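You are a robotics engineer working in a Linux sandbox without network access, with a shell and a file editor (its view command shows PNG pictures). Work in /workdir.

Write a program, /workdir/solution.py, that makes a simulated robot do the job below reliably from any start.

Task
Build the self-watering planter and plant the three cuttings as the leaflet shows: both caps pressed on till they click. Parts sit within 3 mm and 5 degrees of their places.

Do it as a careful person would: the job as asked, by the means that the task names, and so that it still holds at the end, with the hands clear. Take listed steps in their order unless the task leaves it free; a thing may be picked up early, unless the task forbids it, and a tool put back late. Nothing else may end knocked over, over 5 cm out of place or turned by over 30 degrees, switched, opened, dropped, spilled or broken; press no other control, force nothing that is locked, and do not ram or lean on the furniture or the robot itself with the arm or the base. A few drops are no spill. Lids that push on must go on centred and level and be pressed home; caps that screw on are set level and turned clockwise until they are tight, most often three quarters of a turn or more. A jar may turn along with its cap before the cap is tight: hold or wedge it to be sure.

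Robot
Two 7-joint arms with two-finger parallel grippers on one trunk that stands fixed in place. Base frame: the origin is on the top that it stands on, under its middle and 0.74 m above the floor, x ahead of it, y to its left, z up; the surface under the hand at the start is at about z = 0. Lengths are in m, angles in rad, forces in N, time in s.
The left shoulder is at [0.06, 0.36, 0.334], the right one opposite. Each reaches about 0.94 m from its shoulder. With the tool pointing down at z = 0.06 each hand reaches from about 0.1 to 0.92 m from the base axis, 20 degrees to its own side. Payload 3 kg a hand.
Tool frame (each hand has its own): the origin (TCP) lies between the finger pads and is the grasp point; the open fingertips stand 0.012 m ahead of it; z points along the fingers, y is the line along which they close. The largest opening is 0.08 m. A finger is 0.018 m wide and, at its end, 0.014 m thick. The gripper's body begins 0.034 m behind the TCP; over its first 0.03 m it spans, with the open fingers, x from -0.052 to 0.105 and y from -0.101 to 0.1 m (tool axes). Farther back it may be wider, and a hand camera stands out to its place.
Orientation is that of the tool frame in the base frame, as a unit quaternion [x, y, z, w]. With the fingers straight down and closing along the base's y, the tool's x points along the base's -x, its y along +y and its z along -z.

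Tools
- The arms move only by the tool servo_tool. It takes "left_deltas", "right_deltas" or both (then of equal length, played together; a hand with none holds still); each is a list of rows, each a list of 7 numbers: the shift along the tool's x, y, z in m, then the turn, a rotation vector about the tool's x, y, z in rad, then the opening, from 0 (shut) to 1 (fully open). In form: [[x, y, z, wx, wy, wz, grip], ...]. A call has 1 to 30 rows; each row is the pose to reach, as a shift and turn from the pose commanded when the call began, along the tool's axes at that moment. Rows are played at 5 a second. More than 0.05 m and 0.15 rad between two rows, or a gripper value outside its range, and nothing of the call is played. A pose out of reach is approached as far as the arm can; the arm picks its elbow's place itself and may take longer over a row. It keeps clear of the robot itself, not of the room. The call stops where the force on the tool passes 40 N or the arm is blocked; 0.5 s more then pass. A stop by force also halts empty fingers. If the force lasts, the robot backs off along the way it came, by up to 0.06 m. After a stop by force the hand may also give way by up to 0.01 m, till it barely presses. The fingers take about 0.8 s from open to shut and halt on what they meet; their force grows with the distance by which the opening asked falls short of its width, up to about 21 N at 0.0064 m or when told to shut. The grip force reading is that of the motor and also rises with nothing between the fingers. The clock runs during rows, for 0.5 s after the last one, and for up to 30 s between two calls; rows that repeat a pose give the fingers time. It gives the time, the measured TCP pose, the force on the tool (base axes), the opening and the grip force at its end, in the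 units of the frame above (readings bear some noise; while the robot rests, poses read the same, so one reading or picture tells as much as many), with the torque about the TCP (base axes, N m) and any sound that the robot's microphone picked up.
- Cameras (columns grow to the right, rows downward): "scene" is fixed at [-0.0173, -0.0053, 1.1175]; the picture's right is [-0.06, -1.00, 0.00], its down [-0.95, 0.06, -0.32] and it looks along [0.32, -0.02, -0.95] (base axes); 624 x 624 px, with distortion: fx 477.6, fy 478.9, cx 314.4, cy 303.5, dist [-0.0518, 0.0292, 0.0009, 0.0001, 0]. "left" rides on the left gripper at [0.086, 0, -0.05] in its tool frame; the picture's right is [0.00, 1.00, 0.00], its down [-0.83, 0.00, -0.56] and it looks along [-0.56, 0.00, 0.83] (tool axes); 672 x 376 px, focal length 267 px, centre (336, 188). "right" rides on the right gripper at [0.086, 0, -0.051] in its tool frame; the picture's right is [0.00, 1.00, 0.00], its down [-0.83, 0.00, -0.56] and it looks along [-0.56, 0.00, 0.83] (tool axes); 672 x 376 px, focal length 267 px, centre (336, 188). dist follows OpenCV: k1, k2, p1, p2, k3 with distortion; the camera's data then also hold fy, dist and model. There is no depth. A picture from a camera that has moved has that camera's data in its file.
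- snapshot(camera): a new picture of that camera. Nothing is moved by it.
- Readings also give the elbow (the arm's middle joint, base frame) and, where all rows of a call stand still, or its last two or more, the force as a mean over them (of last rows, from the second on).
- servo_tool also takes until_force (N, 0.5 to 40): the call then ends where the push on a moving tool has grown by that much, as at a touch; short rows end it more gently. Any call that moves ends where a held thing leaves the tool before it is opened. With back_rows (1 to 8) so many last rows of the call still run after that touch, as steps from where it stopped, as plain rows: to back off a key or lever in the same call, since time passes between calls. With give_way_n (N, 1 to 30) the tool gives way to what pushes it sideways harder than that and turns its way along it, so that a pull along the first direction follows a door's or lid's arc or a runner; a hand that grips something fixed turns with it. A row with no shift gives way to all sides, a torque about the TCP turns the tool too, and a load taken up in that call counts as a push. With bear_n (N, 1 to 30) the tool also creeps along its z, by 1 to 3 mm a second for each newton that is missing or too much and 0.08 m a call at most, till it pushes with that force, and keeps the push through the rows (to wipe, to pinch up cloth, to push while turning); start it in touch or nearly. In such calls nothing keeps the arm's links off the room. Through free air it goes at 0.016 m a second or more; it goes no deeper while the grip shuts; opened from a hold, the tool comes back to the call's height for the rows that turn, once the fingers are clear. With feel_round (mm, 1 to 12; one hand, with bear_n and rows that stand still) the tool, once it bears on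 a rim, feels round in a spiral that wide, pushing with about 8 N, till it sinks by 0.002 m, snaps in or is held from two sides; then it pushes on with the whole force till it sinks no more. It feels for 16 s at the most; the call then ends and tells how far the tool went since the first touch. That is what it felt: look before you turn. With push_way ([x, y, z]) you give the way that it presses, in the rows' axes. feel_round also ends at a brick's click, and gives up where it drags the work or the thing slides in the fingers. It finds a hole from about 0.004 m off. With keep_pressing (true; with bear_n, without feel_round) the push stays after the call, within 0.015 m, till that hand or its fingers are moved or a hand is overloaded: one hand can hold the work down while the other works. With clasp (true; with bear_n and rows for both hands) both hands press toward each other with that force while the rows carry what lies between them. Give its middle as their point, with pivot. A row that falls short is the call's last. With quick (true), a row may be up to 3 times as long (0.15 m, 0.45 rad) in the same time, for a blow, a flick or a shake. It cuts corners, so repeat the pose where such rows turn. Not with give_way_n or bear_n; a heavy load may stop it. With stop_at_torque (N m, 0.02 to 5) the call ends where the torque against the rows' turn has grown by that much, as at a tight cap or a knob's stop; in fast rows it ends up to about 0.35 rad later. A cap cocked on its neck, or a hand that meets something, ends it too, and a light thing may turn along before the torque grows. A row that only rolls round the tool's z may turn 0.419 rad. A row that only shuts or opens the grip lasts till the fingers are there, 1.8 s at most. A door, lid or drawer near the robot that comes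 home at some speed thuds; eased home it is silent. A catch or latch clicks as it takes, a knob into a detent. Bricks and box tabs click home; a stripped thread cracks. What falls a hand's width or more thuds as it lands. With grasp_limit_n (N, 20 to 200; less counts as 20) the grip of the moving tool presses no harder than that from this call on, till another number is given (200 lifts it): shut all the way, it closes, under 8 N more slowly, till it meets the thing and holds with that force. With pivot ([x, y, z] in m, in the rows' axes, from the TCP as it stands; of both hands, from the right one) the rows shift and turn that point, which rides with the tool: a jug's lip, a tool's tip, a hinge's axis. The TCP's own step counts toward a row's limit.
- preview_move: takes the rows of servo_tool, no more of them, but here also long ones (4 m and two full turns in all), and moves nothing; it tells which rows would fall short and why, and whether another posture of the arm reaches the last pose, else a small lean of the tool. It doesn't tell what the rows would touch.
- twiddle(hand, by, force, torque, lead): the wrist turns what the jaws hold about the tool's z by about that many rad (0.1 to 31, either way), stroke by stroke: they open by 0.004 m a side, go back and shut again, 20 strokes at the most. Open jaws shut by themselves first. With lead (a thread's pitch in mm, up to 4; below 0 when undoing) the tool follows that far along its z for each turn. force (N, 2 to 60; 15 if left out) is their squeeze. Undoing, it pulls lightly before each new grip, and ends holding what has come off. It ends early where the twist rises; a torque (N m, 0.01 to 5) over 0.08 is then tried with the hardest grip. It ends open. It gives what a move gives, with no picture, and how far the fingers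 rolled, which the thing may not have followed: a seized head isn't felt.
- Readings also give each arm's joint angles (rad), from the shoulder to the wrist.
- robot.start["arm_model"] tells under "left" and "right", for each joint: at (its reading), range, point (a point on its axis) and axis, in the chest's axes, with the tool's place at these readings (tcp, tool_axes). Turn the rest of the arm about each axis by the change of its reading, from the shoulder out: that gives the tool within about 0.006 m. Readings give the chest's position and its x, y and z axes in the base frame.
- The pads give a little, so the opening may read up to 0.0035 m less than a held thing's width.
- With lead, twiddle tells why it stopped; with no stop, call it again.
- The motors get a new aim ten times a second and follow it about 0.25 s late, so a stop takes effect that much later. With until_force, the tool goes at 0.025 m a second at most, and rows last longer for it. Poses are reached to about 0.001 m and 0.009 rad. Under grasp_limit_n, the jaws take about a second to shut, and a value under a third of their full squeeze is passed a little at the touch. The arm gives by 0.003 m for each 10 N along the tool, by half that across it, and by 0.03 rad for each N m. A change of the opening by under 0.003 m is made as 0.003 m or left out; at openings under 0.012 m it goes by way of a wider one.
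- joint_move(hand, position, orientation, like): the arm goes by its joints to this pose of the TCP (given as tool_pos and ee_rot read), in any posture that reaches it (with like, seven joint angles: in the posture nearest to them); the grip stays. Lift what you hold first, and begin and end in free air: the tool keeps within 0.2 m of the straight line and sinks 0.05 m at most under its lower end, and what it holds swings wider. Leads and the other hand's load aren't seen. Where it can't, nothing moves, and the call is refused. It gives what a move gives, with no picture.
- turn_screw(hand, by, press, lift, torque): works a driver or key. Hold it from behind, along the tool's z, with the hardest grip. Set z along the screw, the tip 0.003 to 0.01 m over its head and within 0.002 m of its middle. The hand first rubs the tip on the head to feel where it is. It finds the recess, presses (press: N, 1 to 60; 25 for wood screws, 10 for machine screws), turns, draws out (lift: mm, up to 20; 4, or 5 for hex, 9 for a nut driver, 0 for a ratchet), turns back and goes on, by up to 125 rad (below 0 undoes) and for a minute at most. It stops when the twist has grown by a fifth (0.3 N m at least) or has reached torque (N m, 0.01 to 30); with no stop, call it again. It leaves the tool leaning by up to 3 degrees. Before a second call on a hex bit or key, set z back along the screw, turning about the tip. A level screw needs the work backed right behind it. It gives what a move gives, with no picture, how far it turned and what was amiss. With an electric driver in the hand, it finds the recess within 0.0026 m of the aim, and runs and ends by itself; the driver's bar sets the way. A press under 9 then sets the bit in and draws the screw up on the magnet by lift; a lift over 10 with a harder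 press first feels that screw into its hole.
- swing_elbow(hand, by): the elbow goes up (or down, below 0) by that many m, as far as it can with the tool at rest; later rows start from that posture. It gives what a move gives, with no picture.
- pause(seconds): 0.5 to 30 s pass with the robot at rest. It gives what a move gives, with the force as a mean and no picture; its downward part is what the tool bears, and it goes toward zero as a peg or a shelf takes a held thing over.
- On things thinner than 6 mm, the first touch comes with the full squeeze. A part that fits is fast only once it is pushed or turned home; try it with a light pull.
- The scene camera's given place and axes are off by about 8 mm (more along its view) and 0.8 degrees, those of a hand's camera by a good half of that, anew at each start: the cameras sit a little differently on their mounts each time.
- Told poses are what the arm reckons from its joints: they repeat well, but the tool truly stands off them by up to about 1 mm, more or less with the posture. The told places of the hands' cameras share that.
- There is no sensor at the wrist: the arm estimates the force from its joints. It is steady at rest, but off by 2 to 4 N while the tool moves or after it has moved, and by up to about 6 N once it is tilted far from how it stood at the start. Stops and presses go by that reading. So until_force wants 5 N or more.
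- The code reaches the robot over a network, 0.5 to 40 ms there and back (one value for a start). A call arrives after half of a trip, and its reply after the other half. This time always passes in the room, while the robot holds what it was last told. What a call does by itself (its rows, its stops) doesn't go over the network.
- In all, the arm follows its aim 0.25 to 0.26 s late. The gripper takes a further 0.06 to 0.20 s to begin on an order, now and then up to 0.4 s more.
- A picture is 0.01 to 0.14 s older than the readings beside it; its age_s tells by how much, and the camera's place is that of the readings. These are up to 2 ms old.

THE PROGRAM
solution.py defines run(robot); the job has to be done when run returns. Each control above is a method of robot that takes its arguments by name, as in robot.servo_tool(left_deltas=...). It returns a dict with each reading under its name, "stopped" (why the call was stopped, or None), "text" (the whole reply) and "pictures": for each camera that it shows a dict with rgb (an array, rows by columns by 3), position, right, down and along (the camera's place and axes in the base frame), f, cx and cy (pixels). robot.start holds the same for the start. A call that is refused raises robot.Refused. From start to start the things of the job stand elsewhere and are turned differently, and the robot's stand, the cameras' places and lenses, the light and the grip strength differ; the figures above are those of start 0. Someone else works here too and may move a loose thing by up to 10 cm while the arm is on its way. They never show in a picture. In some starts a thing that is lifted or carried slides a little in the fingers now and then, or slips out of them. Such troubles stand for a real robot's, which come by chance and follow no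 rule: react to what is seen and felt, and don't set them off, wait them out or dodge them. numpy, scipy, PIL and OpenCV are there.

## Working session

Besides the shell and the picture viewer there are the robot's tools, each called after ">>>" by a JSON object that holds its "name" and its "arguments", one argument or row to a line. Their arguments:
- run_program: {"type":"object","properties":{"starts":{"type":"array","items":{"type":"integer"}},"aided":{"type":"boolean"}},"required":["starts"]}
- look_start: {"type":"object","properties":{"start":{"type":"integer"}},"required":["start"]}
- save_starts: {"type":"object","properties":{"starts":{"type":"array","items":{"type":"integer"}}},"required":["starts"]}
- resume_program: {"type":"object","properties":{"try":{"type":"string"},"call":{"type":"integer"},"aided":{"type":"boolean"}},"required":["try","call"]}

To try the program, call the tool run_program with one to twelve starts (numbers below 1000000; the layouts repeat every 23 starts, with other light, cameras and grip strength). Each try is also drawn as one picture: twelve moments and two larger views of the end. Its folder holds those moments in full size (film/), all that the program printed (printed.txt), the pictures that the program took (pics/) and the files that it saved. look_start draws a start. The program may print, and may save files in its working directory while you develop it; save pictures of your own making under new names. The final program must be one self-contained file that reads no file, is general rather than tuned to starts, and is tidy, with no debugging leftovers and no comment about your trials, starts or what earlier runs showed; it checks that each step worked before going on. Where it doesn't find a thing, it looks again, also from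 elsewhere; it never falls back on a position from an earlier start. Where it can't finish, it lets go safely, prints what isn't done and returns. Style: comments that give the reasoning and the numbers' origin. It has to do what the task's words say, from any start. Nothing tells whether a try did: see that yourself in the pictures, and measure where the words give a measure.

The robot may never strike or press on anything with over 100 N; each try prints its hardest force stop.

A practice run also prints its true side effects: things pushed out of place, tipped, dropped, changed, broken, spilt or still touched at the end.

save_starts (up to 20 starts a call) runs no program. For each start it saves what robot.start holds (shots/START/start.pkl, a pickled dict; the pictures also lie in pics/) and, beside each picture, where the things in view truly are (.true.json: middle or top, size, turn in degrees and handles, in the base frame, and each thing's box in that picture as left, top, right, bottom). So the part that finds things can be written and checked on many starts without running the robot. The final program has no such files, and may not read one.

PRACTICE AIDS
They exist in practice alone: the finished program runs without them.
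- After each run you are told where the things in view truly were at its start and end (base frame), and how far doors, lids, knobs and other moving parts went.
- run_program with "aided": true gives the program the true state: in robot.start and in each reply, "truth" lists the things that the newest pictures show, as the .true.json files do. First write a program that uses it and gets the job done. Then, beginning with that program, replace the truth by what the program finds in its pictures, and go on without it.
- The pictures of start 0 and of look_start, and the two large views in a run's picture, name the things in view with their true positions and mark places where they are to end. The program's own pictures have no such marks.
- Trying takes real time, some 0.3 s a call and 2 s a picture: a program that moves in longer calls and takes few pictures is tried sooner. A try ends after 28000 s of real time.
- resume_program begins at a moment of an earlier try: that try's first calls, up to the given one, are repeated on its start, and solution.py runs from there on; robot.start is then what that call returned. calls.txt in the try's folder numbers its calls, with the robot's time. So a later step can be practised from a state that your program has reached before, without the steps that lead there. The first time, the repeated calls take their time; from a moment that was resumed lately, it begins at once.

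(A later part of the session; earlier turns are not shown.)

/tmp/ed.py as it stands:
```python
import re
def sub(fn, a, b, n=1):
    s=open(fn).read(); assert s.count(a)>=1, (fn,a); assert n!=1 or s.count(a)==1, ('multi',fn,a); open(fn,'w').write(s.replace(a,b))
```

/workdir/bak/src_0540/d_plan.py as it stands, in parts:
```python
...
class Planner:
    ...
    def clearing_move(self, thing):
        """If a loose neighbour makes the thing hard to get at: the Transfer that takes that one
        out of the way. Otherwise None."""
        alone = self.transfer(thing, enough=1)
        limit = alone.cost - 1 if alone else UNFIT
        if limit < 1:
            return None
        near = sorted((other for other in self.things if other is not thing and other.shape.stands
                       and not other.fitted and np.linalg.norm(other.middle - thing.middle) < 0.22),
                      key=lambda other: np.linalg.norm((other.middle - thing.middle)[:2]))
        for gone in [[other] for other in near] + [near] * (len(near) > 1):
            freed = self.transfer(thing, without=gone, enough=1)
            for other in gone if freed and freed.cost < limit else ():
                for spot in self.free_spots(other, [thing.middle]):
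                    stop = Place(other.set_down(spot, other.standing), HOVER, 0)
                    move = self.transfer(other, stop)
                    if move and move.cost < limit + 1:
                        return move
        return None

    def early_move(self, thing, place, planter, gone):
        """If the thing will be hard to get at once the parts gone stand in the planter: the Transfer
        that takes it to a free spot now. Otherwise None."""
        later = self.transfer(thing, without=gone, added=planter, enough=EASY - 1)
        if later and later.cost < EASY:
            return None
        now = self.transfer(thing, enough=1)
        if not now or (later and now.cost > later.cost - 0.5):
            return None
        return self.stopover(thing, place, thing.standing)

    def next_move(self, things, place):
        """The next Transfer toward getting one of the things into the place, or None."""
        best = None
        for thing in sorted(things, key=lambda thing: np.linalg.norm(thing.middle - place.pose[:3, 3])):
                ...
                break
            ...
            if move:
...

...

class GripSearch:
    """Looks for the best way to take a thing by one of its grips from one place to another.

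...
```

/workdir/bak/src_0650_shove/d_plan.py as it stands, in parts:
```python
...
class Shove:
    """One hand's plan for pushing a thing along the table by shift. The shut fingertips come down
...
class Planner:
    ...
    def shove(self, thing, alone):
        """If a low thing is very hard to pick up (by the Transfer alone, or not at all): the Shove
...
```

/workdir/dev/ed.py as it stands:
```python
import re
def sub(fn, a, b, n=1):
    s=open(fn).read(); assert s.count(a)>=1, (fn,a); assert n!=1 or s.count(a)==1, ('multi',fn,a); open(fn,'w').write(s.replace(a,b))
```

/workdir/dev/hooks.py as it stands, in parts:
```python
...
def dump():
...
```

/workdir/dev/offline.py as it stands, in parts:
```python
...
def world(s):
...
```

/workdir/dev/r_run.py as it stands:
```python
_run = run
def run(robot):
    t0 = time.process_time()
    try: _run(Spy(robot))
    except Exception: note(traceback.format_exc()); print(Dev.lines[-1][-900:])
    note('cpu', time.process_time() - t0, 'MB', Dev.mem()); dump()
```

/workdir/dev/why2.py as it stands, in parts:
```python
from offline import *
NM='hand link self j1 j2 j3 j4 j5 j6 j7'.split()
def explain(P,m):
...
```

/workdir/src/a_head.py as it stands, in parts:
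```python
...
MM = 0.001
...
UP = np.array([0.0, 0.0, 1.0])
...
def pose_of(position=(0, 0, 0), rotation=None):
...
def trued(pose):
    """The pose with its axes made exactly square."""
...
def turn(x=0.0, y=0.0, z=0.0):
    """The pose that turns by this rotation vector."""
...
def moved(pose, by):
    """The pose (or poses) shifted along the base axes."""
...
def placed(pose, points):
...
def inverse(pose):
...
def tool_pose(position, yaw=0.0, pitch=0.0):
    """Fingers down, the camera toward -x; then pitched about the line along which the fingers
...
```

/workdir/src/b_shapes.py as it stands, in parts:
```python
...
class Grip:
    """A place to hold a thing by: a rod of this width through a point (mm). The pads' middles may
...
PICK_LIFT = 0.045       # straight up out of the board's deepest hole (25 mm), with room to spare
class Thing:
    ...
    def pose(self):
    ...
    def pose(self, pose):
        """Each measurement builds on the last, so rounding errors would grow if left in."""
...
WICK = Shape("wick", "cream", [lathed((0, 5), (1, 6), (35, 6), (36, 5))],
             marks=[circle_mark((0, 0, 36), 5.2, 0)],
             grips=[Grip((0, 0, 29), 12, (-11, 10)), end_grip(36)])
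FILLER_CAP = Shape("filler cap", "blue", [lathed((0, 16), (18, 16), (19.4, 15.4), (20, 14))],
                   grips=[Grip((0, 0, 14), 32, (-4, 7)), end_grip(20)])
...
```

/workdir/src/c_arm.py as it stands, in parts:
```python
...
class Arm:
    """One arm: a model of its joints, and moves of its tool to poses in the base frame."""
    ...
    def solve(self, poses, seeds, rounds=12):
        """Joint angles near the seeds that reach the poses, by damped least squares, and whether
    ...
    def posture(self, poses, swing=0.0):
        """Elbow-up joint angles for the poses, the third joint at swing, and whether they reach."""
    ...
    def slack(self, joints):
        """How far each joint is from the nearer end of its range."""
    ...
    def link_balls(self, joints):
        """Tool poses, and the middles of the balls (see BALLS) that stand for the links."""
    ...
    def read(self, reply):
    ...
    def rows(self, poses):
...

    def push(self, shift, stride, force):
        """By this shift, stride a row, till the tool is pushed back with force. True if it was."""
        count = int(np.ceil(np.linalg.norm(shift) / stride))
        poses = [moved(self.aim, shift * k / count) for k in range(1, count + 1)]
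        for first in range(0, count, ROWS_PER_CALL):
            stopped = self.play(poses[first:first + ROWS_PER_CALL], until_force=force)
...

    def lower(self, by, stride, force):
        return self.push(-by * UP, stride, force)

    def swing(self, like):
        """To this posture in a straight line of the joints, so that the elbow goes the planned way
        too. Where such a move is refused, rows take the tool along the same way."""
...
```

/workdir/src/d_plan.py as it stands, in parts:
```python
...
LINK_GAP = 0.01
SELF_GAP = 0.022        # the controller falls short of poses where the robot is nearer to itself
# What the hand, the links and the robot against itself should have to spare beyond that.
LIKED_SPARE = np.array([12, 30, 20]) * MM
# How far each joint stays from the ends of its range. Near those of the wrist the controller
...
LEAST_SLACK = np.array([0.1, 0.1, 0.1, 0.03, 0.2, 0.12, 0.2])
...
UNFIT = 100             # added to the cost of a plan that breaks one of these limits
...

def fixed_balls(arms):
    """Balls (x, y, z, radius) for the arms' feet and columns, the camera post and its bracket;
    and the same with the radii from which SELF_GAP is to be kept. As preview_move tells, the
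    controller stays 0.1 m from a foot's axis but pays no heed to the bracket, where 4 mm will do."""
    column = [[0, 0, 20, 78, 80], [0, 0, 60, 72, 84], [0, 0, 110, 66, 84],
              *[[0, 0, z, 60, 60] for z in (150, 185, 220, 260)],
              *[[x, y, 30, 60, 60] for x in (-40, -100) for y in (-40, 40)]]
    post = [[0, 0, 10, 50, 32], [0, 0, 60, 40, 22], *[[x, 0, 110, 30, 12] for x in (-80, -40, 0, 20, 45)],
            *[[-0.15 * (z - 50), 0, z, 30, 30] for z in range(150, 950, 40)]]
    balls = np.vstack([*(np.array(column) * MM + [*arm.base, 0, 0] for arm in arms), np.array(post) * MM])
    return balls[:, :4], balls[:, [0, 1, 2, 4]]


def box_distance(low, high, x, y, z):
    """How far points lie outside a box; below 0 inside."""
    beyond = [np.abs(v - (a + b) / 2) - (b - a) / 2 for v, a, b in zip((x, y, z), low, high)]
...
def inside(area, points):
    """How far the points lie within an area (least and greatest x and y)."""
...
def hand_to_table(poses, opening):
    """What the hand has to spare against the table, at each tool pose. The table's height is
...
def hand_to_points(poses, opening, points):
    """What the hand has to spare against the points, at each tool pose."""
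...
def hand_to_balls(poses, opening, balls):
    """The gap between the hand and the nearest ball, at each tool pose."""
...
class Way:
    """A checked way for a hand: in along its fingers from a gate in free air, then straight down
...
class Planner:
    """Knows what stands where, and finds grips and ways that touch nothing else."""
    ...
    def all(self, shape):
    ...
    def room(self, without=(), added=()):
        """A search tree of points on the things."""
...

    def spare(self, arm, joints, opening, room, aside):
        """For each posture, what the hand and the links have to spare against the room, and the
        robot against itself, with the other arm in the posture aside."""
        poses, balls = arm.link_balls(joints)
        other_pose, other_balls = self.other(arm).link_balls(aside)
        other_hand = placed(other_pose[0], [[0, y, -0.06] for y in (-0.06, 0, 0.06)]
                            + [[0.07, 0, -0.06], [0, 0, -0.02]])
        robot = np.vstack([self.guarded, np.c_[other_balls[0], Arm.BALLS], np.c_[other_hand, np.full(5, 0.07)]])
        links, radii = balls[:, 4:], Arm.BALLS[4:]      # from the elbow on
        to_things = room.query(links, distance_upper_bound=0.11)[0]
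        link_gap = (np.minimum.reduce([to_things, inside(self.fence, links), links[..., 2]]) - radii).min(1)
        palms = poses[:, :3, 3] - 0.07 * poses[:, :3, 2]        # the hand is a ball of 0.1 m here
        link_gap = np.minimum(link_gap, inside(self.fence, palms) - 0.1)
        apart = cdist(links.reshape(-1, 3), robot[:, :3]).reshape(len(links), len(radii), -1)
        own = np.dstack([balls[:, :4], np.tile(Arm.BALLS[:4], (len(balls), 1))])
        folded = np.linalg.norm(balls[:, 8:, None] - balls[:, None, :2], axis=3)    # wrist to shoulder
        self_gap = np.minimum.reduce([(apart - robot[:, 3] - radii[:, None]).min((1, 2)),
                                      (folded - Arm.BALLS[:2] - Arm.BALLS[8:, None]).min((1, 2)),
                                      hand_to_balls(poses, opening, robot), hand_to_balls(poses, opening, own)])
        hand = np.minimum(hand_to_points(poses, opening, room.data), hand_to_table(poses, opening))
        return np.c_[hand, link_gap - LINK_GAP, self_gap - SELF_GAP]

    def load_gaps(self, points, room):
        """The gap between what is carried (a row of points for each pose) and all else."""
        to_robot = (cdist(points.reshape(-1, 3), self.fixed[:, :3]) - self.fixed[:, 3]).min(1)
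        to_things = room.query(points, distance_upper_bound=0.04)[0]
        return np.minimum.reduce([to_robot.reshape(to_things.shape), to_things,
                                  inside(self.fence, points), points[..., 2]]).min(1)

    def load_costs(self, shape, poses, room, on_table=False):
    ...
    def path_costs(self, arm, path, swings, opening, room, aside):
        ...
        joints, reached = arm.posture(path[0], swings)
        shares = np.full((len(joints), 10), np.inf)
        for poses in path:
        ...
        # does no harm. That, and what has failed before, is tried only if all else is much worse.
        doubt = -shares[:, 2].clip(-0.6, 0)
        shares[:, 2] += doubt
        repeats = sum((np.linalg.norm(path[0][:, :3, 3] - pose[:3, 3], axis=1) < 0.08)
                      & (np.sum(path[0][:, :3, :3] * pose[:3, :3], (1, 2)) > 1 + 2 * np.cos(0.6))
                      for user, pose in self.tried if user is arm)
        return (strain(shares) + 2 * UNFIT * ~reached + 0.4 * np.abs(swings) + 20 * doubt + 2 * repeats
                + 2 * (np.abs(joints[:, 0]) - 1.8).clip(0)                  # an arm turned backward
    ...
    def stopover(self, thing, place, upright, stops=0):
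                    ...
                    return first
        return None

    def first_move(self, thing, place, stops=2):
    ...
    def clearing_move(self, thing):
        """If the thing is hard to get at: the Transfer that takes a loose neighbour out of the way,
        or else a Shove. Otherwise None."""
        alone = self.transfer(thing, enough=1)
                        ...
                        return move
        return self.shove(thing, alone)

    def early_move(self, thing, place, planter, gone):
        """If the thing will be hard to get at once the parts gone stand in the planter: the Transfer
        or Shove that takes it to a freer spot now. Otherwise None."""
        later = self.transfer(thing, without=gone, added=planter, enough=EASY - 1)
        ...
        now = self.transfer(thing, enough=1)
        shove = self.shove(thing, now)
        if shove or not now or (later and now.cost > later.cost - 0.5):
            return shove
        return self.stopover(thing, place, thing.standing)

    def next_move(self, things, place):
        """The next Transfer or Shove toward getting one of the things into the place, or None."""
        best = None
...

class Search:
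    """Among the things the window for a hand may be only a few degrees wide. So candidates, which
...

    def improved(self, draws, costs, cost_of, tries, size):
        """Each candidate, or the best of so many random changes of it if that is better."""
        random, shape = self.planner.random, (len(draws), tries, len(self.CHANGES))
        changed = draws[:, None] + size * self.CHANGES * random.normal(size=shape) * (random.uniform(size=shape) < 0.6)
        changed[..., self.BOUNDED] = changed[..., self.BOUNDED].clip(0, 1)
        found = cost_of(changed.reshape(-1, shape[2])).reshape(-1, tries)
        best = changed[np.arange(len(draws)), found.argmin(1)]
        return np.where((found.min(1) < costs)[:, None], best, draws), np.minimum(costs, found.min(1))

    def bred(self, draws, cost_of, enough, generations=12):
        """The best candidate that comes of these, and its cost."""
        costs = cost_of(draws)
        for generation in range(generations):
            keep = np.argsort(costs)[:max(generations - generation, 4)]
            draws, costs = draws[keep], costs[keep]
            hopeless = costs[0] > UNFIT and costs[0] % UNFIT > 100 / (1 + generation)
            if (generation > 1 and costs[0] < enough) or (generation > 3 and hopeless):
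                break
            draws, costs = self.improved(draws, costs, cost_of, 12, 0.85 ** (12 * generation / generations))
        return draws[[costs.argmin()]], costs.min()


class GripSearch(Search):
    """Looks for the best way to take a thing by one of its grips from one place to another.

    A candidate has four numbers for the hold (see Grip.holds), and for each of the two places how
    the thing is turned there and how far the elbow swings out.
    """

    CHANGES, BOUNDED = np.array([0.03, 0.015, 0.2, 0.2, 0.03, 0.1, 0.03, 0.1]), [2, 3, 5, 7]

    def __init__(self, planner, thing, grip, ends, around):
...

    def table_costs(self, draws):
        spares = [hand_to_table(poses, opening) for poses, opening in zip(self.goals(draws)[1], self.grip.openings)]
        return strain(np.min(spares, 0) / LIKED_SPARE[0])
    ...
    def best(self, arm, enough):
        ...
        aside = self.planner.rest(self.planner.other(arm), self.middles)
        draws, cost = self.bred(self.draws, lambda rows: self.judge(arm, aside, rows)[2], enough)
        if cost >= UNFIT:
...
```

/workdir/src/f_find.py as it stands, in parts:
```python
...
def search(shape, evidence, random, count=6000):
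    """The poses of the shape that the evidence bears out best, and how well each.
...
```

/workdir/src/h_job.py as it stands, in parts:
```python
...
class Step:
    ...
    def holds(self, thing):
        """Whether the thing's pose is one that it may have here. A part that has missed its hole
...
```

```bash
cd /workdir && cat > /tmp/e2.py <<'EOF'
from ed import *
D='/workdir/src/d_plan.py'; C='/workdir/src/c_arm.py'
sub(D,'''        """If the thing is hard to get at: the Transfer that takes a loose neighbour out of the way,
        or else a Shove. Otherwise None."""''','''        """If a loose neighbour makes the thing hard to get at: the Transfer that takes that one
        out of the way. Otherwise None."""''')
sub(D,'        return self.shove(thing, alone)\n','        return None\n')
sub(D,'or Shove that takes it to a freer spot now.','that takes it to a free spot now.')
sub(D,'''        shove = self.shove(thing, now)
        if shove or not now or (later and now.cost > later.cost - 0.5):
            return shove
''','''        if not now or (later and now.cost > later.cost - 0.5):
            return None
''')
sub(D,'The next Transfer or Shove toward','The next Transfer toward')
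s=open(D).read()
i=s.index('class Search:'); j=s.index('class GripSearch(Search):')
s=s[:i]+s[j:]
open(D,'w').write(s)
sub(D,'class GripSearch(Search):','class GripSearch:')
sub(D,'''    A candidate has four numbers for the hold (see Grip.holds), and for each of the two places how
    the thing is turned there and how far the elbow swings out.
    """

    CHANGES, BOUNDED = np.array([0.03, 0.015, 0.2, 0.2, 0.03, 0.1, 0.03, 0.1]), [2, 3, 5, 7]
''','''    Among the things the window for a hand may be only a few degrees wide. So candidates are drawn
    at random, and the best are improved by small changes. A candidate is a row of numbers from 0
    to 1: four for the hold (see Grip.holds), and for each of the two places how the thing is
    turned there and how far the elbow swings out.
    """

    CHANGES = np.array([0.03, 0.015, 0.2, 0.2, 0.03, 0.1, 0.03, 0.1])   # how much each number changes
    BOUNDED = [2, 3, 5, 7]      # the others are angles, which wrap round
''')
sub(D,'''    def table_costs(self, draws):
''','''    def improved(self, draws, costs, cost_of, tries, size):
        """Each candidate, or the best of so many random changes of it if that is better."""
        random, shape = self.planner.random, (len(draws), tries, len(self.CHANGES))
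        changes = size * self.CHANGES * random.normal(size=shape) * (random.uniform(size=shape) < 0.6)
        changed = draws[:, None] + changes
        changed[..., self.BOUNDED] = changed[..., self.BOUNDED].clip(0, 1)
        found = cost_of(changed.reshape(-1, shape[2])).reshape(-1, tries)
        best = changed[np.arange(len(draws)), found.argmin(1)]
        return np.where((found.min(1) < costs)[:, None], best, draws), np.minimum(costs, found.min(1))

    def bred(self, cost_of, enough):
        """The best candidate after some generations, and its cost."""
        draws, costs = self.draws, cost_of(self.draws)
        for generation in range(12):
            keep = np.argsort(costs)[:max(12 - generation, 4)]
            draws, costs = draws[keep], costs[keep]
            hopeless = costs[0] > UNFIT and costs[0] % UNFIT > 100 / (1 + generation)
            if (generation > 1 and costs[0] < enough) or (generation > 3 and hopeless):
                break
            draws, costs = self.improved(draws, costs, cost_of, 12, 0.85 ** generation)
        return draws[[costs.argmin()]], costs.min()

    def table_costs(self, draws):
''')
sub(D,'self.bred(self.draws, lambda','self.bred(lambda')
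sub(C,'''    def push(self, shift, stride, force):
        """By this shift, stride a row, till the tool is pushed back with force. True if it was."""
        count = int(np.ceil(np.linalg.norm(shift) / stride))
        poses = [moved(self.aim, shift * k / count) for k in range(1, count + 1)]
''','''    def lower(self, by, stride, force):
        """Straight down, stride a row, till the tool is pushed back with force. True if it was."""
        count = int(np.ceil(by / stride))
        poses = [moved(self.aim, -by * UP * k / count) for k in range(1, count + 1)]
''')
sub(C,'''    def lower(self, by, stride, force):
        return self.push(-by * UP, stride, force)

''','')
EOF
./py /tmp/e2.py && tail -5 src/d_plan.py && grep -n "\.push\|\.spare(\|LIKED_SPARE\|guarded" src/*.py dev/why2.py | cut -c1-170
```

```text
        if cost >= UNFIT:
            return None
        holds, ways, _ = self.judge(arm, aside, draws)
        ways = [Way(way.goal[0], way.lift, way.gate_joints[0]) for way in ways]
        return Transfer(self.thing, self.grip, holds[0], arm, aside, ways[0], ways[-1], self.ends[-1], cost)
src/d_plan.py:12:LIKED_SPARE = np.array([12, 30, 20]) * MM
src/d_plan.py:155:        self.fixed, self.guarded = fixed_balls(arms)
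src/d_plan.py:192:        robot = np.vstack([self.guarded, np.c_[other_balls[0], Arm.BALLS], np.c_[other_hand, np.full(5, 0.07)]])
src/d_plan.py:234:            shares = np.minimum(shares, np.c_[self.spare(arm, joints, opening, room, aside) / LIKED_SPARE,
src/d_plan.py:407:        return np.c_[self.planner.spare(self.arm, joints, self.arm.width, self.room, self.aside) * [1, 1, 4],
src/d_plan.py:522:        return strain(np.min(spares, 0) / LIKED_SPARE[0])
src/d_plan.py:530:                           hand_to_balls(poses, opening, self.planner.guarded) - SELF_GAP]
src/d_plan.py:531:            costs += strain(np.min(spares, 0) / LIKED_SPARE[0], unfit=0)
src/d_plan.py:553:        costs += strain(self.own_spare(holds) / LIKED_SPARE[0])
src/g_crew.py:58:            if self.planner.spare(arm, joints, arm.width, self.planner.room(), self.planner.other(arm).joints).min() > 0:
dev/why2.py:10:            sh.append(np.r_[P.spare(m.arm,q[None],op,room,m.aside)[0]/MM,(m.arm.slack(q)-LEAST_SLACK)*100])
```

```bash
cd /workdir && export OMP_NUM_THREADS=1 && cat > /tmp/t6.py <<'EOF'
from offline import *
from shorts import gaps
P=world(1);L,R=P.arms
d=pickle.load(open('/workdir/runs/024_start24/dev.pkl','rb'));C={c[0]:c for c in d['calls']}
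qL,qR=np.array(C[409][3][0]),np.array(C[409][3][3]);print(qL,qR,C[409][1])
P.things=[t for t in P.things if t.shape is not WICK]
cap=P.all(FILLER_CAP)[0];g=cap.shape.grips[0];room=P.room([cap]);rng=np.random.default_rng(0)
print(cap.middle,g.leeway,g.point)
out=[]
for k in range(40):
    dr=rng.uniform(size=(50000,4));holds,c=g.holds(*dr.T);goals=cap.pose@inverse(holds)
    ok=(goals[:,2,2]<-.7)&(goals[:,0,2]<-.2)&(goals[:,0,0]>.3)
    goals=goals[ok];ok=hand_to_table(goals,g.openings[0])>0;goals=goals[ok]
    ok=hand_to_balls(goals,g.openings[0],P.guarded)>0.004;goals=goals[ok]
    ok=hand_to_points(goals,g.openings[0],room.data)>-0.002;goals=goals[ok]
    out+=list(goals)
goals=np.array(out);print(len(goals))
steps=Way(goals,PICK_LIFT).steps();q,re=R.solve(steps[-1],qR,30);foot=np.full(len(goals),1.);oth=foot.copy();hand=foot.copy()
ob=np.c_[L.link_balls(qL)[1][0],Arm.BALLS]
for s in steps[::-1]:
    q,r=R.solve(s,q);re&=r;balls=R.link_balls(q)[1]
    foot=np.minimum(foot,hand_to_balls(s,g.openings[0],P.guarded));hand=np.minimum(hand,hand_to_points(s,g.openings[0],room.data))
    oth=np.minimum(oth,(np.linalg.norm(balls[:,4:,None]-ob[:,:3],axis=3)-ob[:,3]-Arm.BALLS[4:,None]).min((1,2)))
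pitch=np.degrees(np.arccos(-goals[:,2,2]));yaw=np.degrees(np.arctan2(goals[:,1,0],goals[:,0,0]))
ok=re&(hand>-.002);print(ok.sum())
idx=np.flatnonzero(ok)
for k in idx[np.argsort(-np.minimum(foot[idx]+.01,oth[idx]))][:25]: print(f'{foot[k]*1e3:.0f} {oth[k]*1e3:.0f} h{hand[k]*1e3:.0f} p{pitch[k]:.0f} y{yaw[k]:.0f}',(goals[k,:3,3]-cap.pose[:3,3])/MM)
pickle.dump(dict(goals=goals[idx],foot=foot[idx],oth=oth[idx],hand=hand[idx],pitch=pitch[idx],yaw=yaw[idx],qL=qL,qR=qR),open('/tmp/cands.pkl','wb'))
EOF
./py /tmp/t6.py
```

```text
[ 0.7  -0.47 -0.    1.48  0.    2.13  0.  ] [ 1.12  0.93  0.23  1.28  0.33  1.03 -1.86] joint_move
[0.18 0.37 0.01] [-0.    0.01] [0.   0.   0.01]
228
223
10 20 h0 p29 y-12 [ 2.87 -0.63 22.27]
10 19 h0 p29 y-12 [ 2.4 -0.5 22. ]
9 19 h-0 p29 y-11 [ 0.41 -0.08 21.24]
9 19 h-2 p25 y-14 [ 6.2  -1.55 21.59]
11 18 h0 p25 y-12 [ 6.96 -1.51 22.14]
10 18 h0 p25 y-13 [ 6.5  -1.47 22.6 ]
9 18 h0 p26 y-12 [ 4.79 -1.03 20.4 ]
8 19 h-0 p25 y-13 [ 4.9  -1.16 17.72]
8 19 h0 p22 y-15 [ 8.16 -2.19 20.21]
8 19 h0 p22 y-15 [ 7.65 -2.05 21.67]
12 18 h-2 p27 y-10 [ 6.17 -1.06 22.17]
8 20 h0 p22 y-16 [ 7.62 -2.25 21.34]
8 18 h0 p28 y-11 [ 0.48 -0.1  19.75]
8 18 h0 p25 y-12 [ 4.15 -0.92 19.53]
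8 17 h0 p21 y-14 [ 9.4 -2.3 22.1]
8 17 h0 p28 y-11 [ 2.05 -0.41 22.39]
9 17 h0 p24 y-12 [ 6.4  -1.42 20.86]
7 18 h-0 p27 y-12 [ 1.35 -0.28 15.84]
8 17 h0 p23 y-13 [ 6.76 -1.51 20.86]
11 17 h0 p25 y-10 [ 7.48 -1.36 20.79]
10 17 h-2 p25 y-10 [ 6.13 -1.09 17.87]
7 18 h0 p20 y-15 [ 8.39 -2.2  18.94]
10 17 h0 p24 y-11 [ 6.91 -1.28 16.92]
9 17 h-2 p26 y-10 [ 3.41 -0.61 19.15]
7 18 h0 p30 y-11 [-1.66  0.33 22.67]
```

```bash
cd /workdir && export OMP_NUM_THREADS=1 && cat > /tmp/t7.py <<'EOF'
from offline import *
P=world(1);L,R=P.arms
c=pickle.load(open('/tmp/cands.pkl','rb'));k=np.argsort(-c['foot'])[:6]
print(c['foot'][k]*1e3,c['pitch'][k],c['yaw'][k])
goals=c['goals'][k]
for b in (-.7,-.35,0,.35,.7,1.05,1.4):
  qL=L.posture(pose_of(L.base)@turn(z=b)@tool_pose([.3,0,.72]))[0][0];ob=np.c_[L.link_balls(qL)[1][0],Arm.BALLS]
  row=[]
  for sw in (-1.2,-.8,-.4,0,.4,.8,1.2):
    steps=Way(goals,PICK_LIFT).steps();q,re=R.posture(steps[0],sw);oth=np.ones(len(goals));sl=oth.copy()
    for s in steps:
        q,r=R.solve(s,q);re&=r;balls=R.link_balls(q)[1]
        oth=np.minimum(oth,(np.linalg.norm(balls[:,4:,None]-ob[:,:3],axis=3)-ob[:,3]-Arm.BALLS[4:,None]).min((1,2)));sl=np.minimum(sl,(R.slack(q)-LEAST_SLACK).min(1))
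    row.append(f"{np.median(oth)*1e3:.0f}{'' if re.all() and sl.min()>0 else 'x'}")
  print(b,qL[0].round(2),row)
EOF
./py /tmp/t7.py
```

```text
[11.76 10.97 10.62 10.17 10.04 10.03] [26.7  24.75 25.34 24.11 24.92 25.32] [ -9.79 -10.32 -12.22 -10.93 -10.06 -12.74]
-0.7 0.7 ['-17', '-15', '-7', '7', '27', '53', '76']
-0.35 0.35 ['-41', '-27', '-6', '20', '33', '49', '68']
0 -0.0 ['-64', '-51', '-30', '-3', '10', '26', '45']
0.35 -0.35 ['-76', '-67', '-47', '-20', '-12', '4', '24']
0.7 -0.7 ['-66', '-65', '-50', '-39', '-31', '-12', '10']
1.05 -1.05 ['-55', '-56', '-56', '-53', '-40', '-17', '5']
1.4 -1.4 ['-66', '-65', '-62', '-52', '-35', '-10', '13']
```

```bash
cd /workdir && export OMP_NUM_THREADS=1 && cat > /tmp/t8.py <<'EOF'
from offline import *
P=world(1);L,R=P.arms
c=pickle.load(open('/tmp/cands.pkl','rb'));k=np.argsort(-c['foot'])[:150:3]
goals=c['goals'][k];gate=Way(goals[0],PICK_LIFT).gate;q,ok=R.posture(gate,0.9);print(q,ok)
far=gate@pose_of([0,0,-.05]);q2,ok=R.posture(moved(far,[.08,0,.05]),0.5)
st=pickle.load(open('/workdir/shots/1/start.pkl','rb'))
src=f'''

def run(robot):
    import pickle
    goals = np.array({goals.round(6).tolist()}); info = {np.c_[c['foot'][k]*1e3,c['pitch'][k],c['yaw'][k]].round(1).tolist()}
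    class A(Arm):
        def __init__(s): pass
    R = A(); R.robot, R.side, R.snapped, R.opening = robot, 'right', False, 0.046
    R.read(robot.pause(seconds=0.5)); R.aim = R.pose
    gate = np.array({gate.tolist()})
    for pose, q in ((np.array({moved(far,[.08,0,.05]).tolist()}), {q2[0].tolist()}), (gate, {q[0].tolist()})):
        R.read(robot.joint_move(hand='right', position=pose[:3, 3].tolist(), like=q, orientation=Rotation.from_matrix(pose[:3, :3]).as_quat().tolist())); R.aim = R.pose
    print(R.joints)
    for g, i in zip(goals, info):
        g = trued(g); w = Way(g, PICK_LIFT)
        o = robot.preview_move(**R.rows([w.gate, w.above, *[moved(g, h * UP) for h in (0.03, 0.02, 0.01, 0)]]))
        m = re.search(r'fall short.*?\\)', o['text'])
        print(i, m[0][10:130] if m else 'ok')
'''
open('/workdir/dev/r_probe2.py','w').write(src)
EOF
./py /tmp/t8.py && ./build dev/r_probe2.py
```

```text
[[ 0.7   1.17  0.9   1.25 -0.4   1.07 -1.54]] [ True]
2459 solution.py
```

>>> {"name": "resume_program", "arguments": {
  "try": "runs/024_start24",
  "call": 409,
  "aided": true
}}

```text
start 24: the program ran to its end; ended at 712 s after 53 calls; force stops 0; side effects: none; picture: runs/025_start24/film.png
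truly, at the start (base frame, m): planter deck middle [0.372, 0.606, 0.018], turned 75.0 degrees; inner pot middle [0.412, 0.361, 0.02], turned 152.0 degrees; pothos cutting middle [0.282, -0.336, 0.06], turned 37.0 degrees; wick middle [0.412, -0.324, 0.018], turned 98.0 degrees; inner pot middle [0.451, 0.249, 0.02], turned 153.0 degrees; pothos cutting middle [0.073, 0.104, 0.06], turned 121.0 degrees; wick middle [0.154, -0.206, 0.018], turned -5.0 degrees; inner pot middle [0.402, 0.158, 0.02], turned -93.0 degrees; pothos cutting middle [0.123, -0.037, 0.06], turned -175.0 degrees; gauge tube middle [0.522, -0.038, 0.048], turned -124.0 degrees; gauge float middle [0.235, -0.19, 0.058], turned -90.0 degrees; cane arch middle [0.415, -0.083, 0.092], turned -90.0 degrees; cane arch middle [0.415, -0.208, 0.092], turned -90.0 degrees; gauge cap middle [0.113, 0.641, 0.015], turned 63.0 degrees; leaflet middle [0.66, 0.148, 0.133], turned -90.0 degrees; parts board middle [0.33, -0.145, 0.015], turned -90.0 degrees
truly, at the end (base frame, m): planter deck middle [0.372, 0.606, 0.018], turned 75.0 degrees; wick middle [0.287, 0.135, 0.026], turned -37.0 degrees; inner pot middle [0.412, 0.361, 0.02], turned 152.0 degrees; pothos cutting middle [0.282, -0.336, 0.06], turned 37.0 degrees; inner pot middle [0.451, 0.249, 0.02], turned 153.0 degrees; pothos cutting middle [0.073, 0.104, 0.06], turned 121.0 degrees; wick middle [0.287, 0.225, 0.026], turned -46.0 degrees; inner pot middle [0.402, 0.158, 0.02], turned -93.0 degrees; pothos cutting middle [0.123, -0.037, 0.06], turned -175.0 degrees; gauge tube middle [0.522, -0.038, 0.048], turned -124.0 degrees; gauge float middle [0.235, -0.19, 0.058], turned -90.0 degrees; cane arch middle [0.415, -0.083, 0.092],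 turned -90.0 degrees; cane arch middle [0.415, -0.208, 0.092], turned -90.0 degrees; filler cap middle [0.179, 0.372, 0.01], turned 86.0 degrees; gauge cap middle [0.113, 0.641, 0.015], turned 63.0 degrees; planter trough middle [0.295, 0.2, 0.03], turned -90.0 degrees
 row 2, 3, 4, 5, 6 (row 2: the arm would meet the robot's body; short by 0.029 m and 0.0 rad; no clear posture reaches 
[4.7, 20.8, -18.8] : row 2, 3, 4, 5, 6 (row 2: the arm would meet the robot's body; short by 0.031 m and 0.0 rad; no clear posture reaches 
[4.7, 22.6, -10.3] : row 2, 3, 4, 5, 6 (row 2: the arm would meet the robot's body; short by 0.025 m and 0.0 rad; no clear posture reaches 
[4.6, 20.1, -19.7] : row 2, 3, 4, 5, 6 (row 2: the arm would meet the robot's body; short by 0.03 m and 0.0 rad; no clear posture reaches t
[4.6, 19.4, -11.2] : row 2, 3, 4, 5, 6 (row 2: the arm would meet the robot's body; short by 0.027 m and 0.0 rad; no clear posture reaches 
[4.5, 23.6, -21.4] : row 2, 3, 4, 5, 6 (row 2: the arm would meet the robot's body; short by 0.025 m and 0.0 rad; no clear posture reaches 
[4.5, 21.3, -13.7] : row 2, 3, 4, 5, 6 (row 2: the arm would meet the robot's body; short by 0.033 m and 0.0 rad; no clear posture reaches 
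[4.3, 19.5, -11.5] : row 2, 3, 4, 5, 6 (row 2: the arm would meet the robot's body; short by 0.033 m and 0.0 rad; no clear posture reaches 
[4.3, 19.6, -20.7] : row 2, 3, 4, 5, 6 (row 2: the arm would meet the robot's body; short by 0.026 m and 0.0 rad; no clear posture reaches 
[4.2, 26.5, -13.4] : row 2, 3, 4, 5, 6 (row 2: the arm would meet the robot's body; short by 0.024 m and 0.0 rad; no clear posture reaches 
[4.2, 20.9, -20.1] : row 2, 3, 4, 5, 6 (row 2: the arm would meet the robot's body; short by 0.031 m and 0.0 rad; no clear posture reaches 
[4.0, 20.8, -19.7] : row 2, 3, 4, 5, 6 (row 2: the arm would meet the robot's body; short by 0.028 m and 0.0 rad; no clear posture reaches 
[4.0, 23.8, -11.9] : row 2, 3, 4, 5, 6 (row 2: the arm would meet the robot's body; short by 0.03 m and 0.0 rad; no clear posture reaches t
[3.9, 19.4, -21.5] : row 2, 3, 4, 5, 6 (row 2: the arm would meet the robot's body; short by 0.026 m and 0.0 rad; no clear posture reaches 
[3.9, 19.4, -11.9] : row 2, 3, 4, 5, 6 (row 2: the arm would meet the robot's body; short by 0.033 m and 0.0 rad; no clear posture reaches 
[3.8, 28.5, -12.3] : row 2, 3, 4, 5, 6 (row 2: the arm would meet the robot's body; short by 0.025 m and 0.0 rad; no clear posture reaches 
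[3.8, 19.3, -22.4] : row 2, 3, 4, 5, 6 (row 2: the arm would meet the robot's body; short by 0.03 m and 0.0 rad; no clear posture reaches t
[3.6, 19.6, -16.5] : row 2, 3, 4, 5, 6 (row 2: the arm would meet the robot's body; short by 0.031 m and 0.0 rad; no clear posture reaches
```

```bash
cd /workdir && head -24 runs/025_start24/printed.txt | cut -c1-150
```

```text
[ 0.7  1.2  0.9  1.3 -0.4  1.1 -1.6]
[11.8, 26.7, -9.8] : row 2, 3, 4, 5, 6 (row 2: the arm would meet the robot's body; short by 0.012 m and 0.0 rad; no clear posture reaches 
[10.2, 24.1, -10.9] : row 2, 3, 4, 5, 6 (row 2: the arm would meet the robot's body; short by 0.018 m and 0.0 rad; no clear posture reaches 
[9.9, 28.6, -12.3] : row 2, 3, 4, 5, 6 (row 2: the arm would meet the robot's body; short by 0.015 m and 0.0 rad; no clear posture reaches 
[9.4, 23.7, -11.0] : row 2, 3, 4, 5, 6 (row 2: the arm would meet the robot's body; short by 0.02 m and 0.0 rad; no clear posture reaches t
[8.8, 26.5, -10.2] : row 2, 3, 4, 5, 6 (row 2: the arm would meet the robot's body; short by 0.02 m and 0.0 rad; no clear posture reaches t
[8.7, 24.0, -12.5] : row 2, 3, 4, 5, 6 (row 2: the arm would meet the robot's body; short by 0.022 m and 0.0 rad; no clear posture reaches 
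[8.4, 27.7, -11.2] : row 2, 3, 4, 5, 6 (row 2: the arm would meet the robot's body; short by 0.019 m and 0.0 rad; no clear posture reaches 
[8.3, 23.3, -12.6] : row 2, 3, 4, 5, 6 (row 2: the arm would meet the robot's body; short by 0.023 m and 0.0 rad; no clear posture reaches 
[8.0, 20.5, -13.8] : row 2, 3, 4, 5, 6 (row 2: the arm would meet the robot's body; short by 0.025 m and 0.0 rad; no clear posture reaches 
[7.7, 22.4, -16.4] : row 2, 3, 4, 5, 6 (row 2: the arm would meet the robot's body; short by 0.025 m and 0.0 rad; no clear posture reaches 
[7.6, 19.7, -13.0] : row 2, 3, 4, 5, 6 (row 2: the arm would meet the robot's body; short by 0.03 m and 0.0 rad; no clear posture reaches t
[7.4, 22.0, -12.3] : row 2, 3, 4, 5, 6 (row 2: the arm would meet the robot's body; short by 0.027 m and 0.0 rad; no clear posture reaches 
[7.0, 20.5, -14.7] : row 2, 3, 4, 5, 6 (row 2: the arm would meet the robot's body; short by 0.028 m and 0.0 rad; no clear posture reaches 
[6.8, 20.8, -18.6] : row 2, 3, 4, 5, 6 (row 2: the arm would meet the robot's body; short by 0.025 m and 0.0 rad; no clear posture reaches 
[6.7, 22.1, -10.8] : row 2, 3, 4, 5, 6 (row 2: the arm would meet the robot's body; short by 0.023 m and 0.0 rad; no clear posture reaches 
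[6.6, 20.5, -12.6] : row 2, 3, 4, 5, 6 (row 2: the arm would meet the robot's body; short by 0.028 m and 0.0 rad; no clear posture reaches 
[6.6, 21.1, -10.0] : row 2, 3, 4, 5, 6 (row 2: the arm would meet the robot's body; short by 0.029 m and 0.0 rad; no clear posture reaches 
[6.6, 28.0, -11.5] : row 2, 3, 4, 5, 6 (row 2: the arm would meet the robot's body; short by 0.021 m and 0.0 rad; no clear posture reaches 
[6.5, 25.9, -13.2] : row 2, 3, 4, 5, 6 (row 2: the arm would meet the robot's body; short by 0.022 m and 0.0 rad; no clear posture reaches 
[6.4, 25.3, -10.6] : row 2, 3, 4, 5, 6 (row 2: the arm would meet the robot's body; short by 0.024 m and 0.0 rad; no clear posture reaches 
[6.3, 25.7, -10.9] : row 2, 3, 4, 5, 6 (row 2: the arm would meet the robot's body; short by 0.026 m and 0.0 rad; no clear posture reaches 
[6.1, 23.4, -16.0] : row 2, 3, 4, 5, 6 (row 2: the arm would meet the robot's body; short by 0.025 m and 0.0 rad; no clear posture reaches 
[6.1, 25.1, -11.3] : row 2, 3, 4, 5, 6 (row 2: the arm would meet the robot's body; short by 0.026 m and 0.0 rad; no clear posture reaches 
```

```bash
cd /workdir && export OMP_NUM_THREADS=1 && cat > /tmp/e3.py <<'EOF'
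from ed import *
D='/workdir/src/d_plan.py'
sub(D,'''# What the hand, the links and the robot against itself should have to spare beyond that.
LIKED_SPARE = np.array([12, 30, 20]) * MM''','''# What should be left to spare beyond that, for each kind of gap (see Planner.spare).
LIKED_SPARE = np.array([12, 30, 20, 20]) * MM''')
s=open(D).read();i=s.index('def fixed_balls');j=s.index('def box_distance')
s=s[:i]+'''def fixed_balls(arms):
    """Balls (x, y, z, radius) for the arms' feet and columns, the camera post and its bracket;
    and those from which SELF_GAP is to be kept. As preview_move tells, the controller stays
    0.1 m from a foot's axis in front and 0.11 m at its sides, but pays no heed to the bracket,
    where 4 mm will do."""
    column = [*[[0, 0, z, 60] for z in (150, 185, 220, 260)],
              *[[x, y, 30, 60] for x in (-40, -100) for y in (-40, 40)]]
    feet = [[0, 0, 20, 78], [0, 0, 60, 72], [0, 0, 110, 66]], [[-12, 0, z, 92] for z in (20, 60, 110)]
    bracket = np.array([[0, 0, 10, 50], [0, 0, 60, 40], *[[x, 0, 110, 30] for x in (-80, -40, 0, 20, 45)]])
    post = np.array([[-0.15 * (z - 50), 0, z, 30] for z in range(150, 950, 40)])
    return [np.vstack([*(np.array(foot + column) * MM + [*arm.base, 0] for arm in arms),
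                       (bracket - [0, 0, 0, less]) * MM, post * MM]) for foot, less in zip(feet, (0, 18))]


'''+s[j:]
i=s.index('    def spare(self, arm');j=s.index('    def load_gaps')
s=s[:i]+'''    def spare(self, arm, joints, opening, room, aside):
        """For each posture, what there is to spare between hand and room, links and room, arm and
        the robot's fixed parts, arm and the robot's moving parts. The other arm is in the posture
        aside."""
        poses, balls = arm.link_balls(joints)
        hand_spare = np.minimum(hand_to_points(poses, opening, room.data), hand_to_table(poses, opening))

        links, radii = balls[:, 4:], Arm.BALLS[4:]      # from the elbow on
        to_things = room.query(links, distance_upper_bound=0.11)[0]
        link_gap = (np.minimum.reduce([to_things, inside(self.fence, links), links[..., 2]]) - radii).min(1)
        palms = poses[:, :3, 3] - 0.07 * poses[:, :3, 2]        # the hand is a ball of 0.1 m here
        link_gap = np.minimum(link_gap, inside(self.fence, palms) - 0.1)

        def gap_to(robot):
            apart = cdist(links.reshape(-1, 3), robot[:, :3]).reshape(len(links), len(radii), -1)
            return np.minimum((apart - robot[:, 3] - radii[:, None]).min((1, 2)),
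                              hand_to_balls(poses, opening, robot))

        other_pose, other_balls = self.other(arm).link_balls(aside)
        other_hand = placed(other_pose[0], [[0, y, -0.06] for y in (-0.06, 0, 0.06)]
                            + [[0.07, 0, -0.06], [0, 0, -0.02]])
        other = np.vstack([np.c_[other_balls[0], Arm.BALLS], np.c_[other_hand, np.full(5, 0.07)]])
        upper_arm = np.dstack([balls[:, :4], np.tile(Arm.BALLS[:4], (len(balls), 1))])
        folded = np.linalg.norm(balls[:, 8:, None] - balls[:, None, :2], axis=3)    # wrist to shoulder
        moving_gap = np.minimum.reduce([gap_to(other), hand_to_balls(poses, opening, upper_arm),
                                        (folded - Arm.BALLS[:2] - Arm.BALLS[8:, None]).min((1, 2))])
        return np.c_[hand_spare, link_gap - LINK_GAP, gap_to(self.guarded) - SELF_GAP, moving_gap - SELF_GAP]

'''+s[j:]
open(D,'w').write(s)
sub(D,'np.full((len(joints), 10), np.inf)','np.full((len(joints), 11), np.inf)')
sub(D,'''        doubt = -shares[:, 2].clip(-0.6, 0)
        shares[:, 2] += doubt
''','''        doubts = -shares[:, 2:4].clip(-0.6, 0)
        shares[:, 2:4] += doubts
''')
sub(D,'+ 20 * doubt + 2 * repeats','+ 20 * doubts.sum(1) + 2 * repeats')
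sub(D,'* [1, 1, 4],','* [1, 1, 4, 4],')
sub('/workdir/dev/why2.py',"hand link self j1","hand link fix mov j1")
EOF
./py /tmp/e3.py && cat dev/base.py | head -20; cat py; ./build dev/r_run.py; ./py dev/why2.py 1,179,372 | cut -c1-200
```

```text
import numpy as np, cv2, pickle, json
from scipy.spatial.transform import Rotation as Rot
DOWN=np.array([[-1.,0,0],[0,1,0],[0,0,-1]])
def Rz(a): return Rot.from_rotvec([0,0,a]).as_matrix()
def Ry(a): return Rot.from_rotvec([0,a,0]).as_matrix()
def Rx(a): return Rot.from_rotvec([a,0,0]).as_matrix()
CAMP=np.array([.086,0,-.0503])
class A:
    def __init__(s,robot,side):
        s.r=robot;s.side=side;s.read(robot.start);s.g=min(1,s.last[side+'_gripper_width']/.08)
    def read(s,o):
        s.last=o
        s.p=np.array(o[s.side+'_tool_pos']);s.R=Rot.from_quat(o[s.side+'_ee_rot']).as_matrix()
    def go(s,p=None,R=None,g=None,step=.045,rs=.14,hold=0,**kw):
        p=s.p if p is None else np.array(p,float);R=s.R if R is None else R
        if g is not None: s.g=g
        while True:
            d=s.R.T@(p-s.p);w=Rot.from_matrix(s.R.T@R).as_rotvec()
            n=max(1,int(np.ceil(max(np.linalg.norm(d)/step,np.linalg.norm(w)/rs))))
            rows=[[*(d*k/n),*(w*k/n),s.g] for k in range(1,n+1)]
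#!/bin/bash
PYTHONPATH=$PYTHONPATH:/workdir/dev exec python3 "$@"
2454 solution.py
1,179,372 filler cap r-23/-23g0=13.7 (np.float64(0.7), 'hand=0@3 fix=-8@3 mov=19@0 q=[ 0.7  1.4  1.   1.2 -0.7  1.  -1.4] ') 4.2s
1,179,372 filler cap r-27/-27g0=12.3 (np.float64(0.7), 'hand=0@3 fix=-7@3 q=[ 0.9  1.2  0.7  1.2 -0.2  0.9 -1.7] ') 4.1s
1,179,372 filler cap r-27/-27g0=12.5 (np.float64(0.7), 'hand=0@3 fix=-7@3 mov=17@2 q=[ 0.9  1.2  0.6  1.2 -0.1  0.9 -1.7] ') 3.8s
1,179,372 filler cap r-30/-30g0=12.2 (np.float64(0.7), 'hand=0@3 fix=-7@3 mov=16@2 q=[ 1.   1.2  0.5  1.2  0.   0.9 -1.8] ') 3.7s
1,179,372 filler cap r-30/-30g0=12.4 (np.float64(0.7), 'hand=0@3 fix=-6@3 j2=16@4 q=[ 0.7  1.5  1.1  1.2 -0.7  1.  -1.5] ') 3.7s
1,179,372 filler cap r-29/-29g0=12.3 (np.float64(0.7), 'hand=0@3 fix=-6@3 j2=18@4 q=[ 0.7  1.5  1.1  1.2 -0.7  1.  -1.5] ') 3.9s
```

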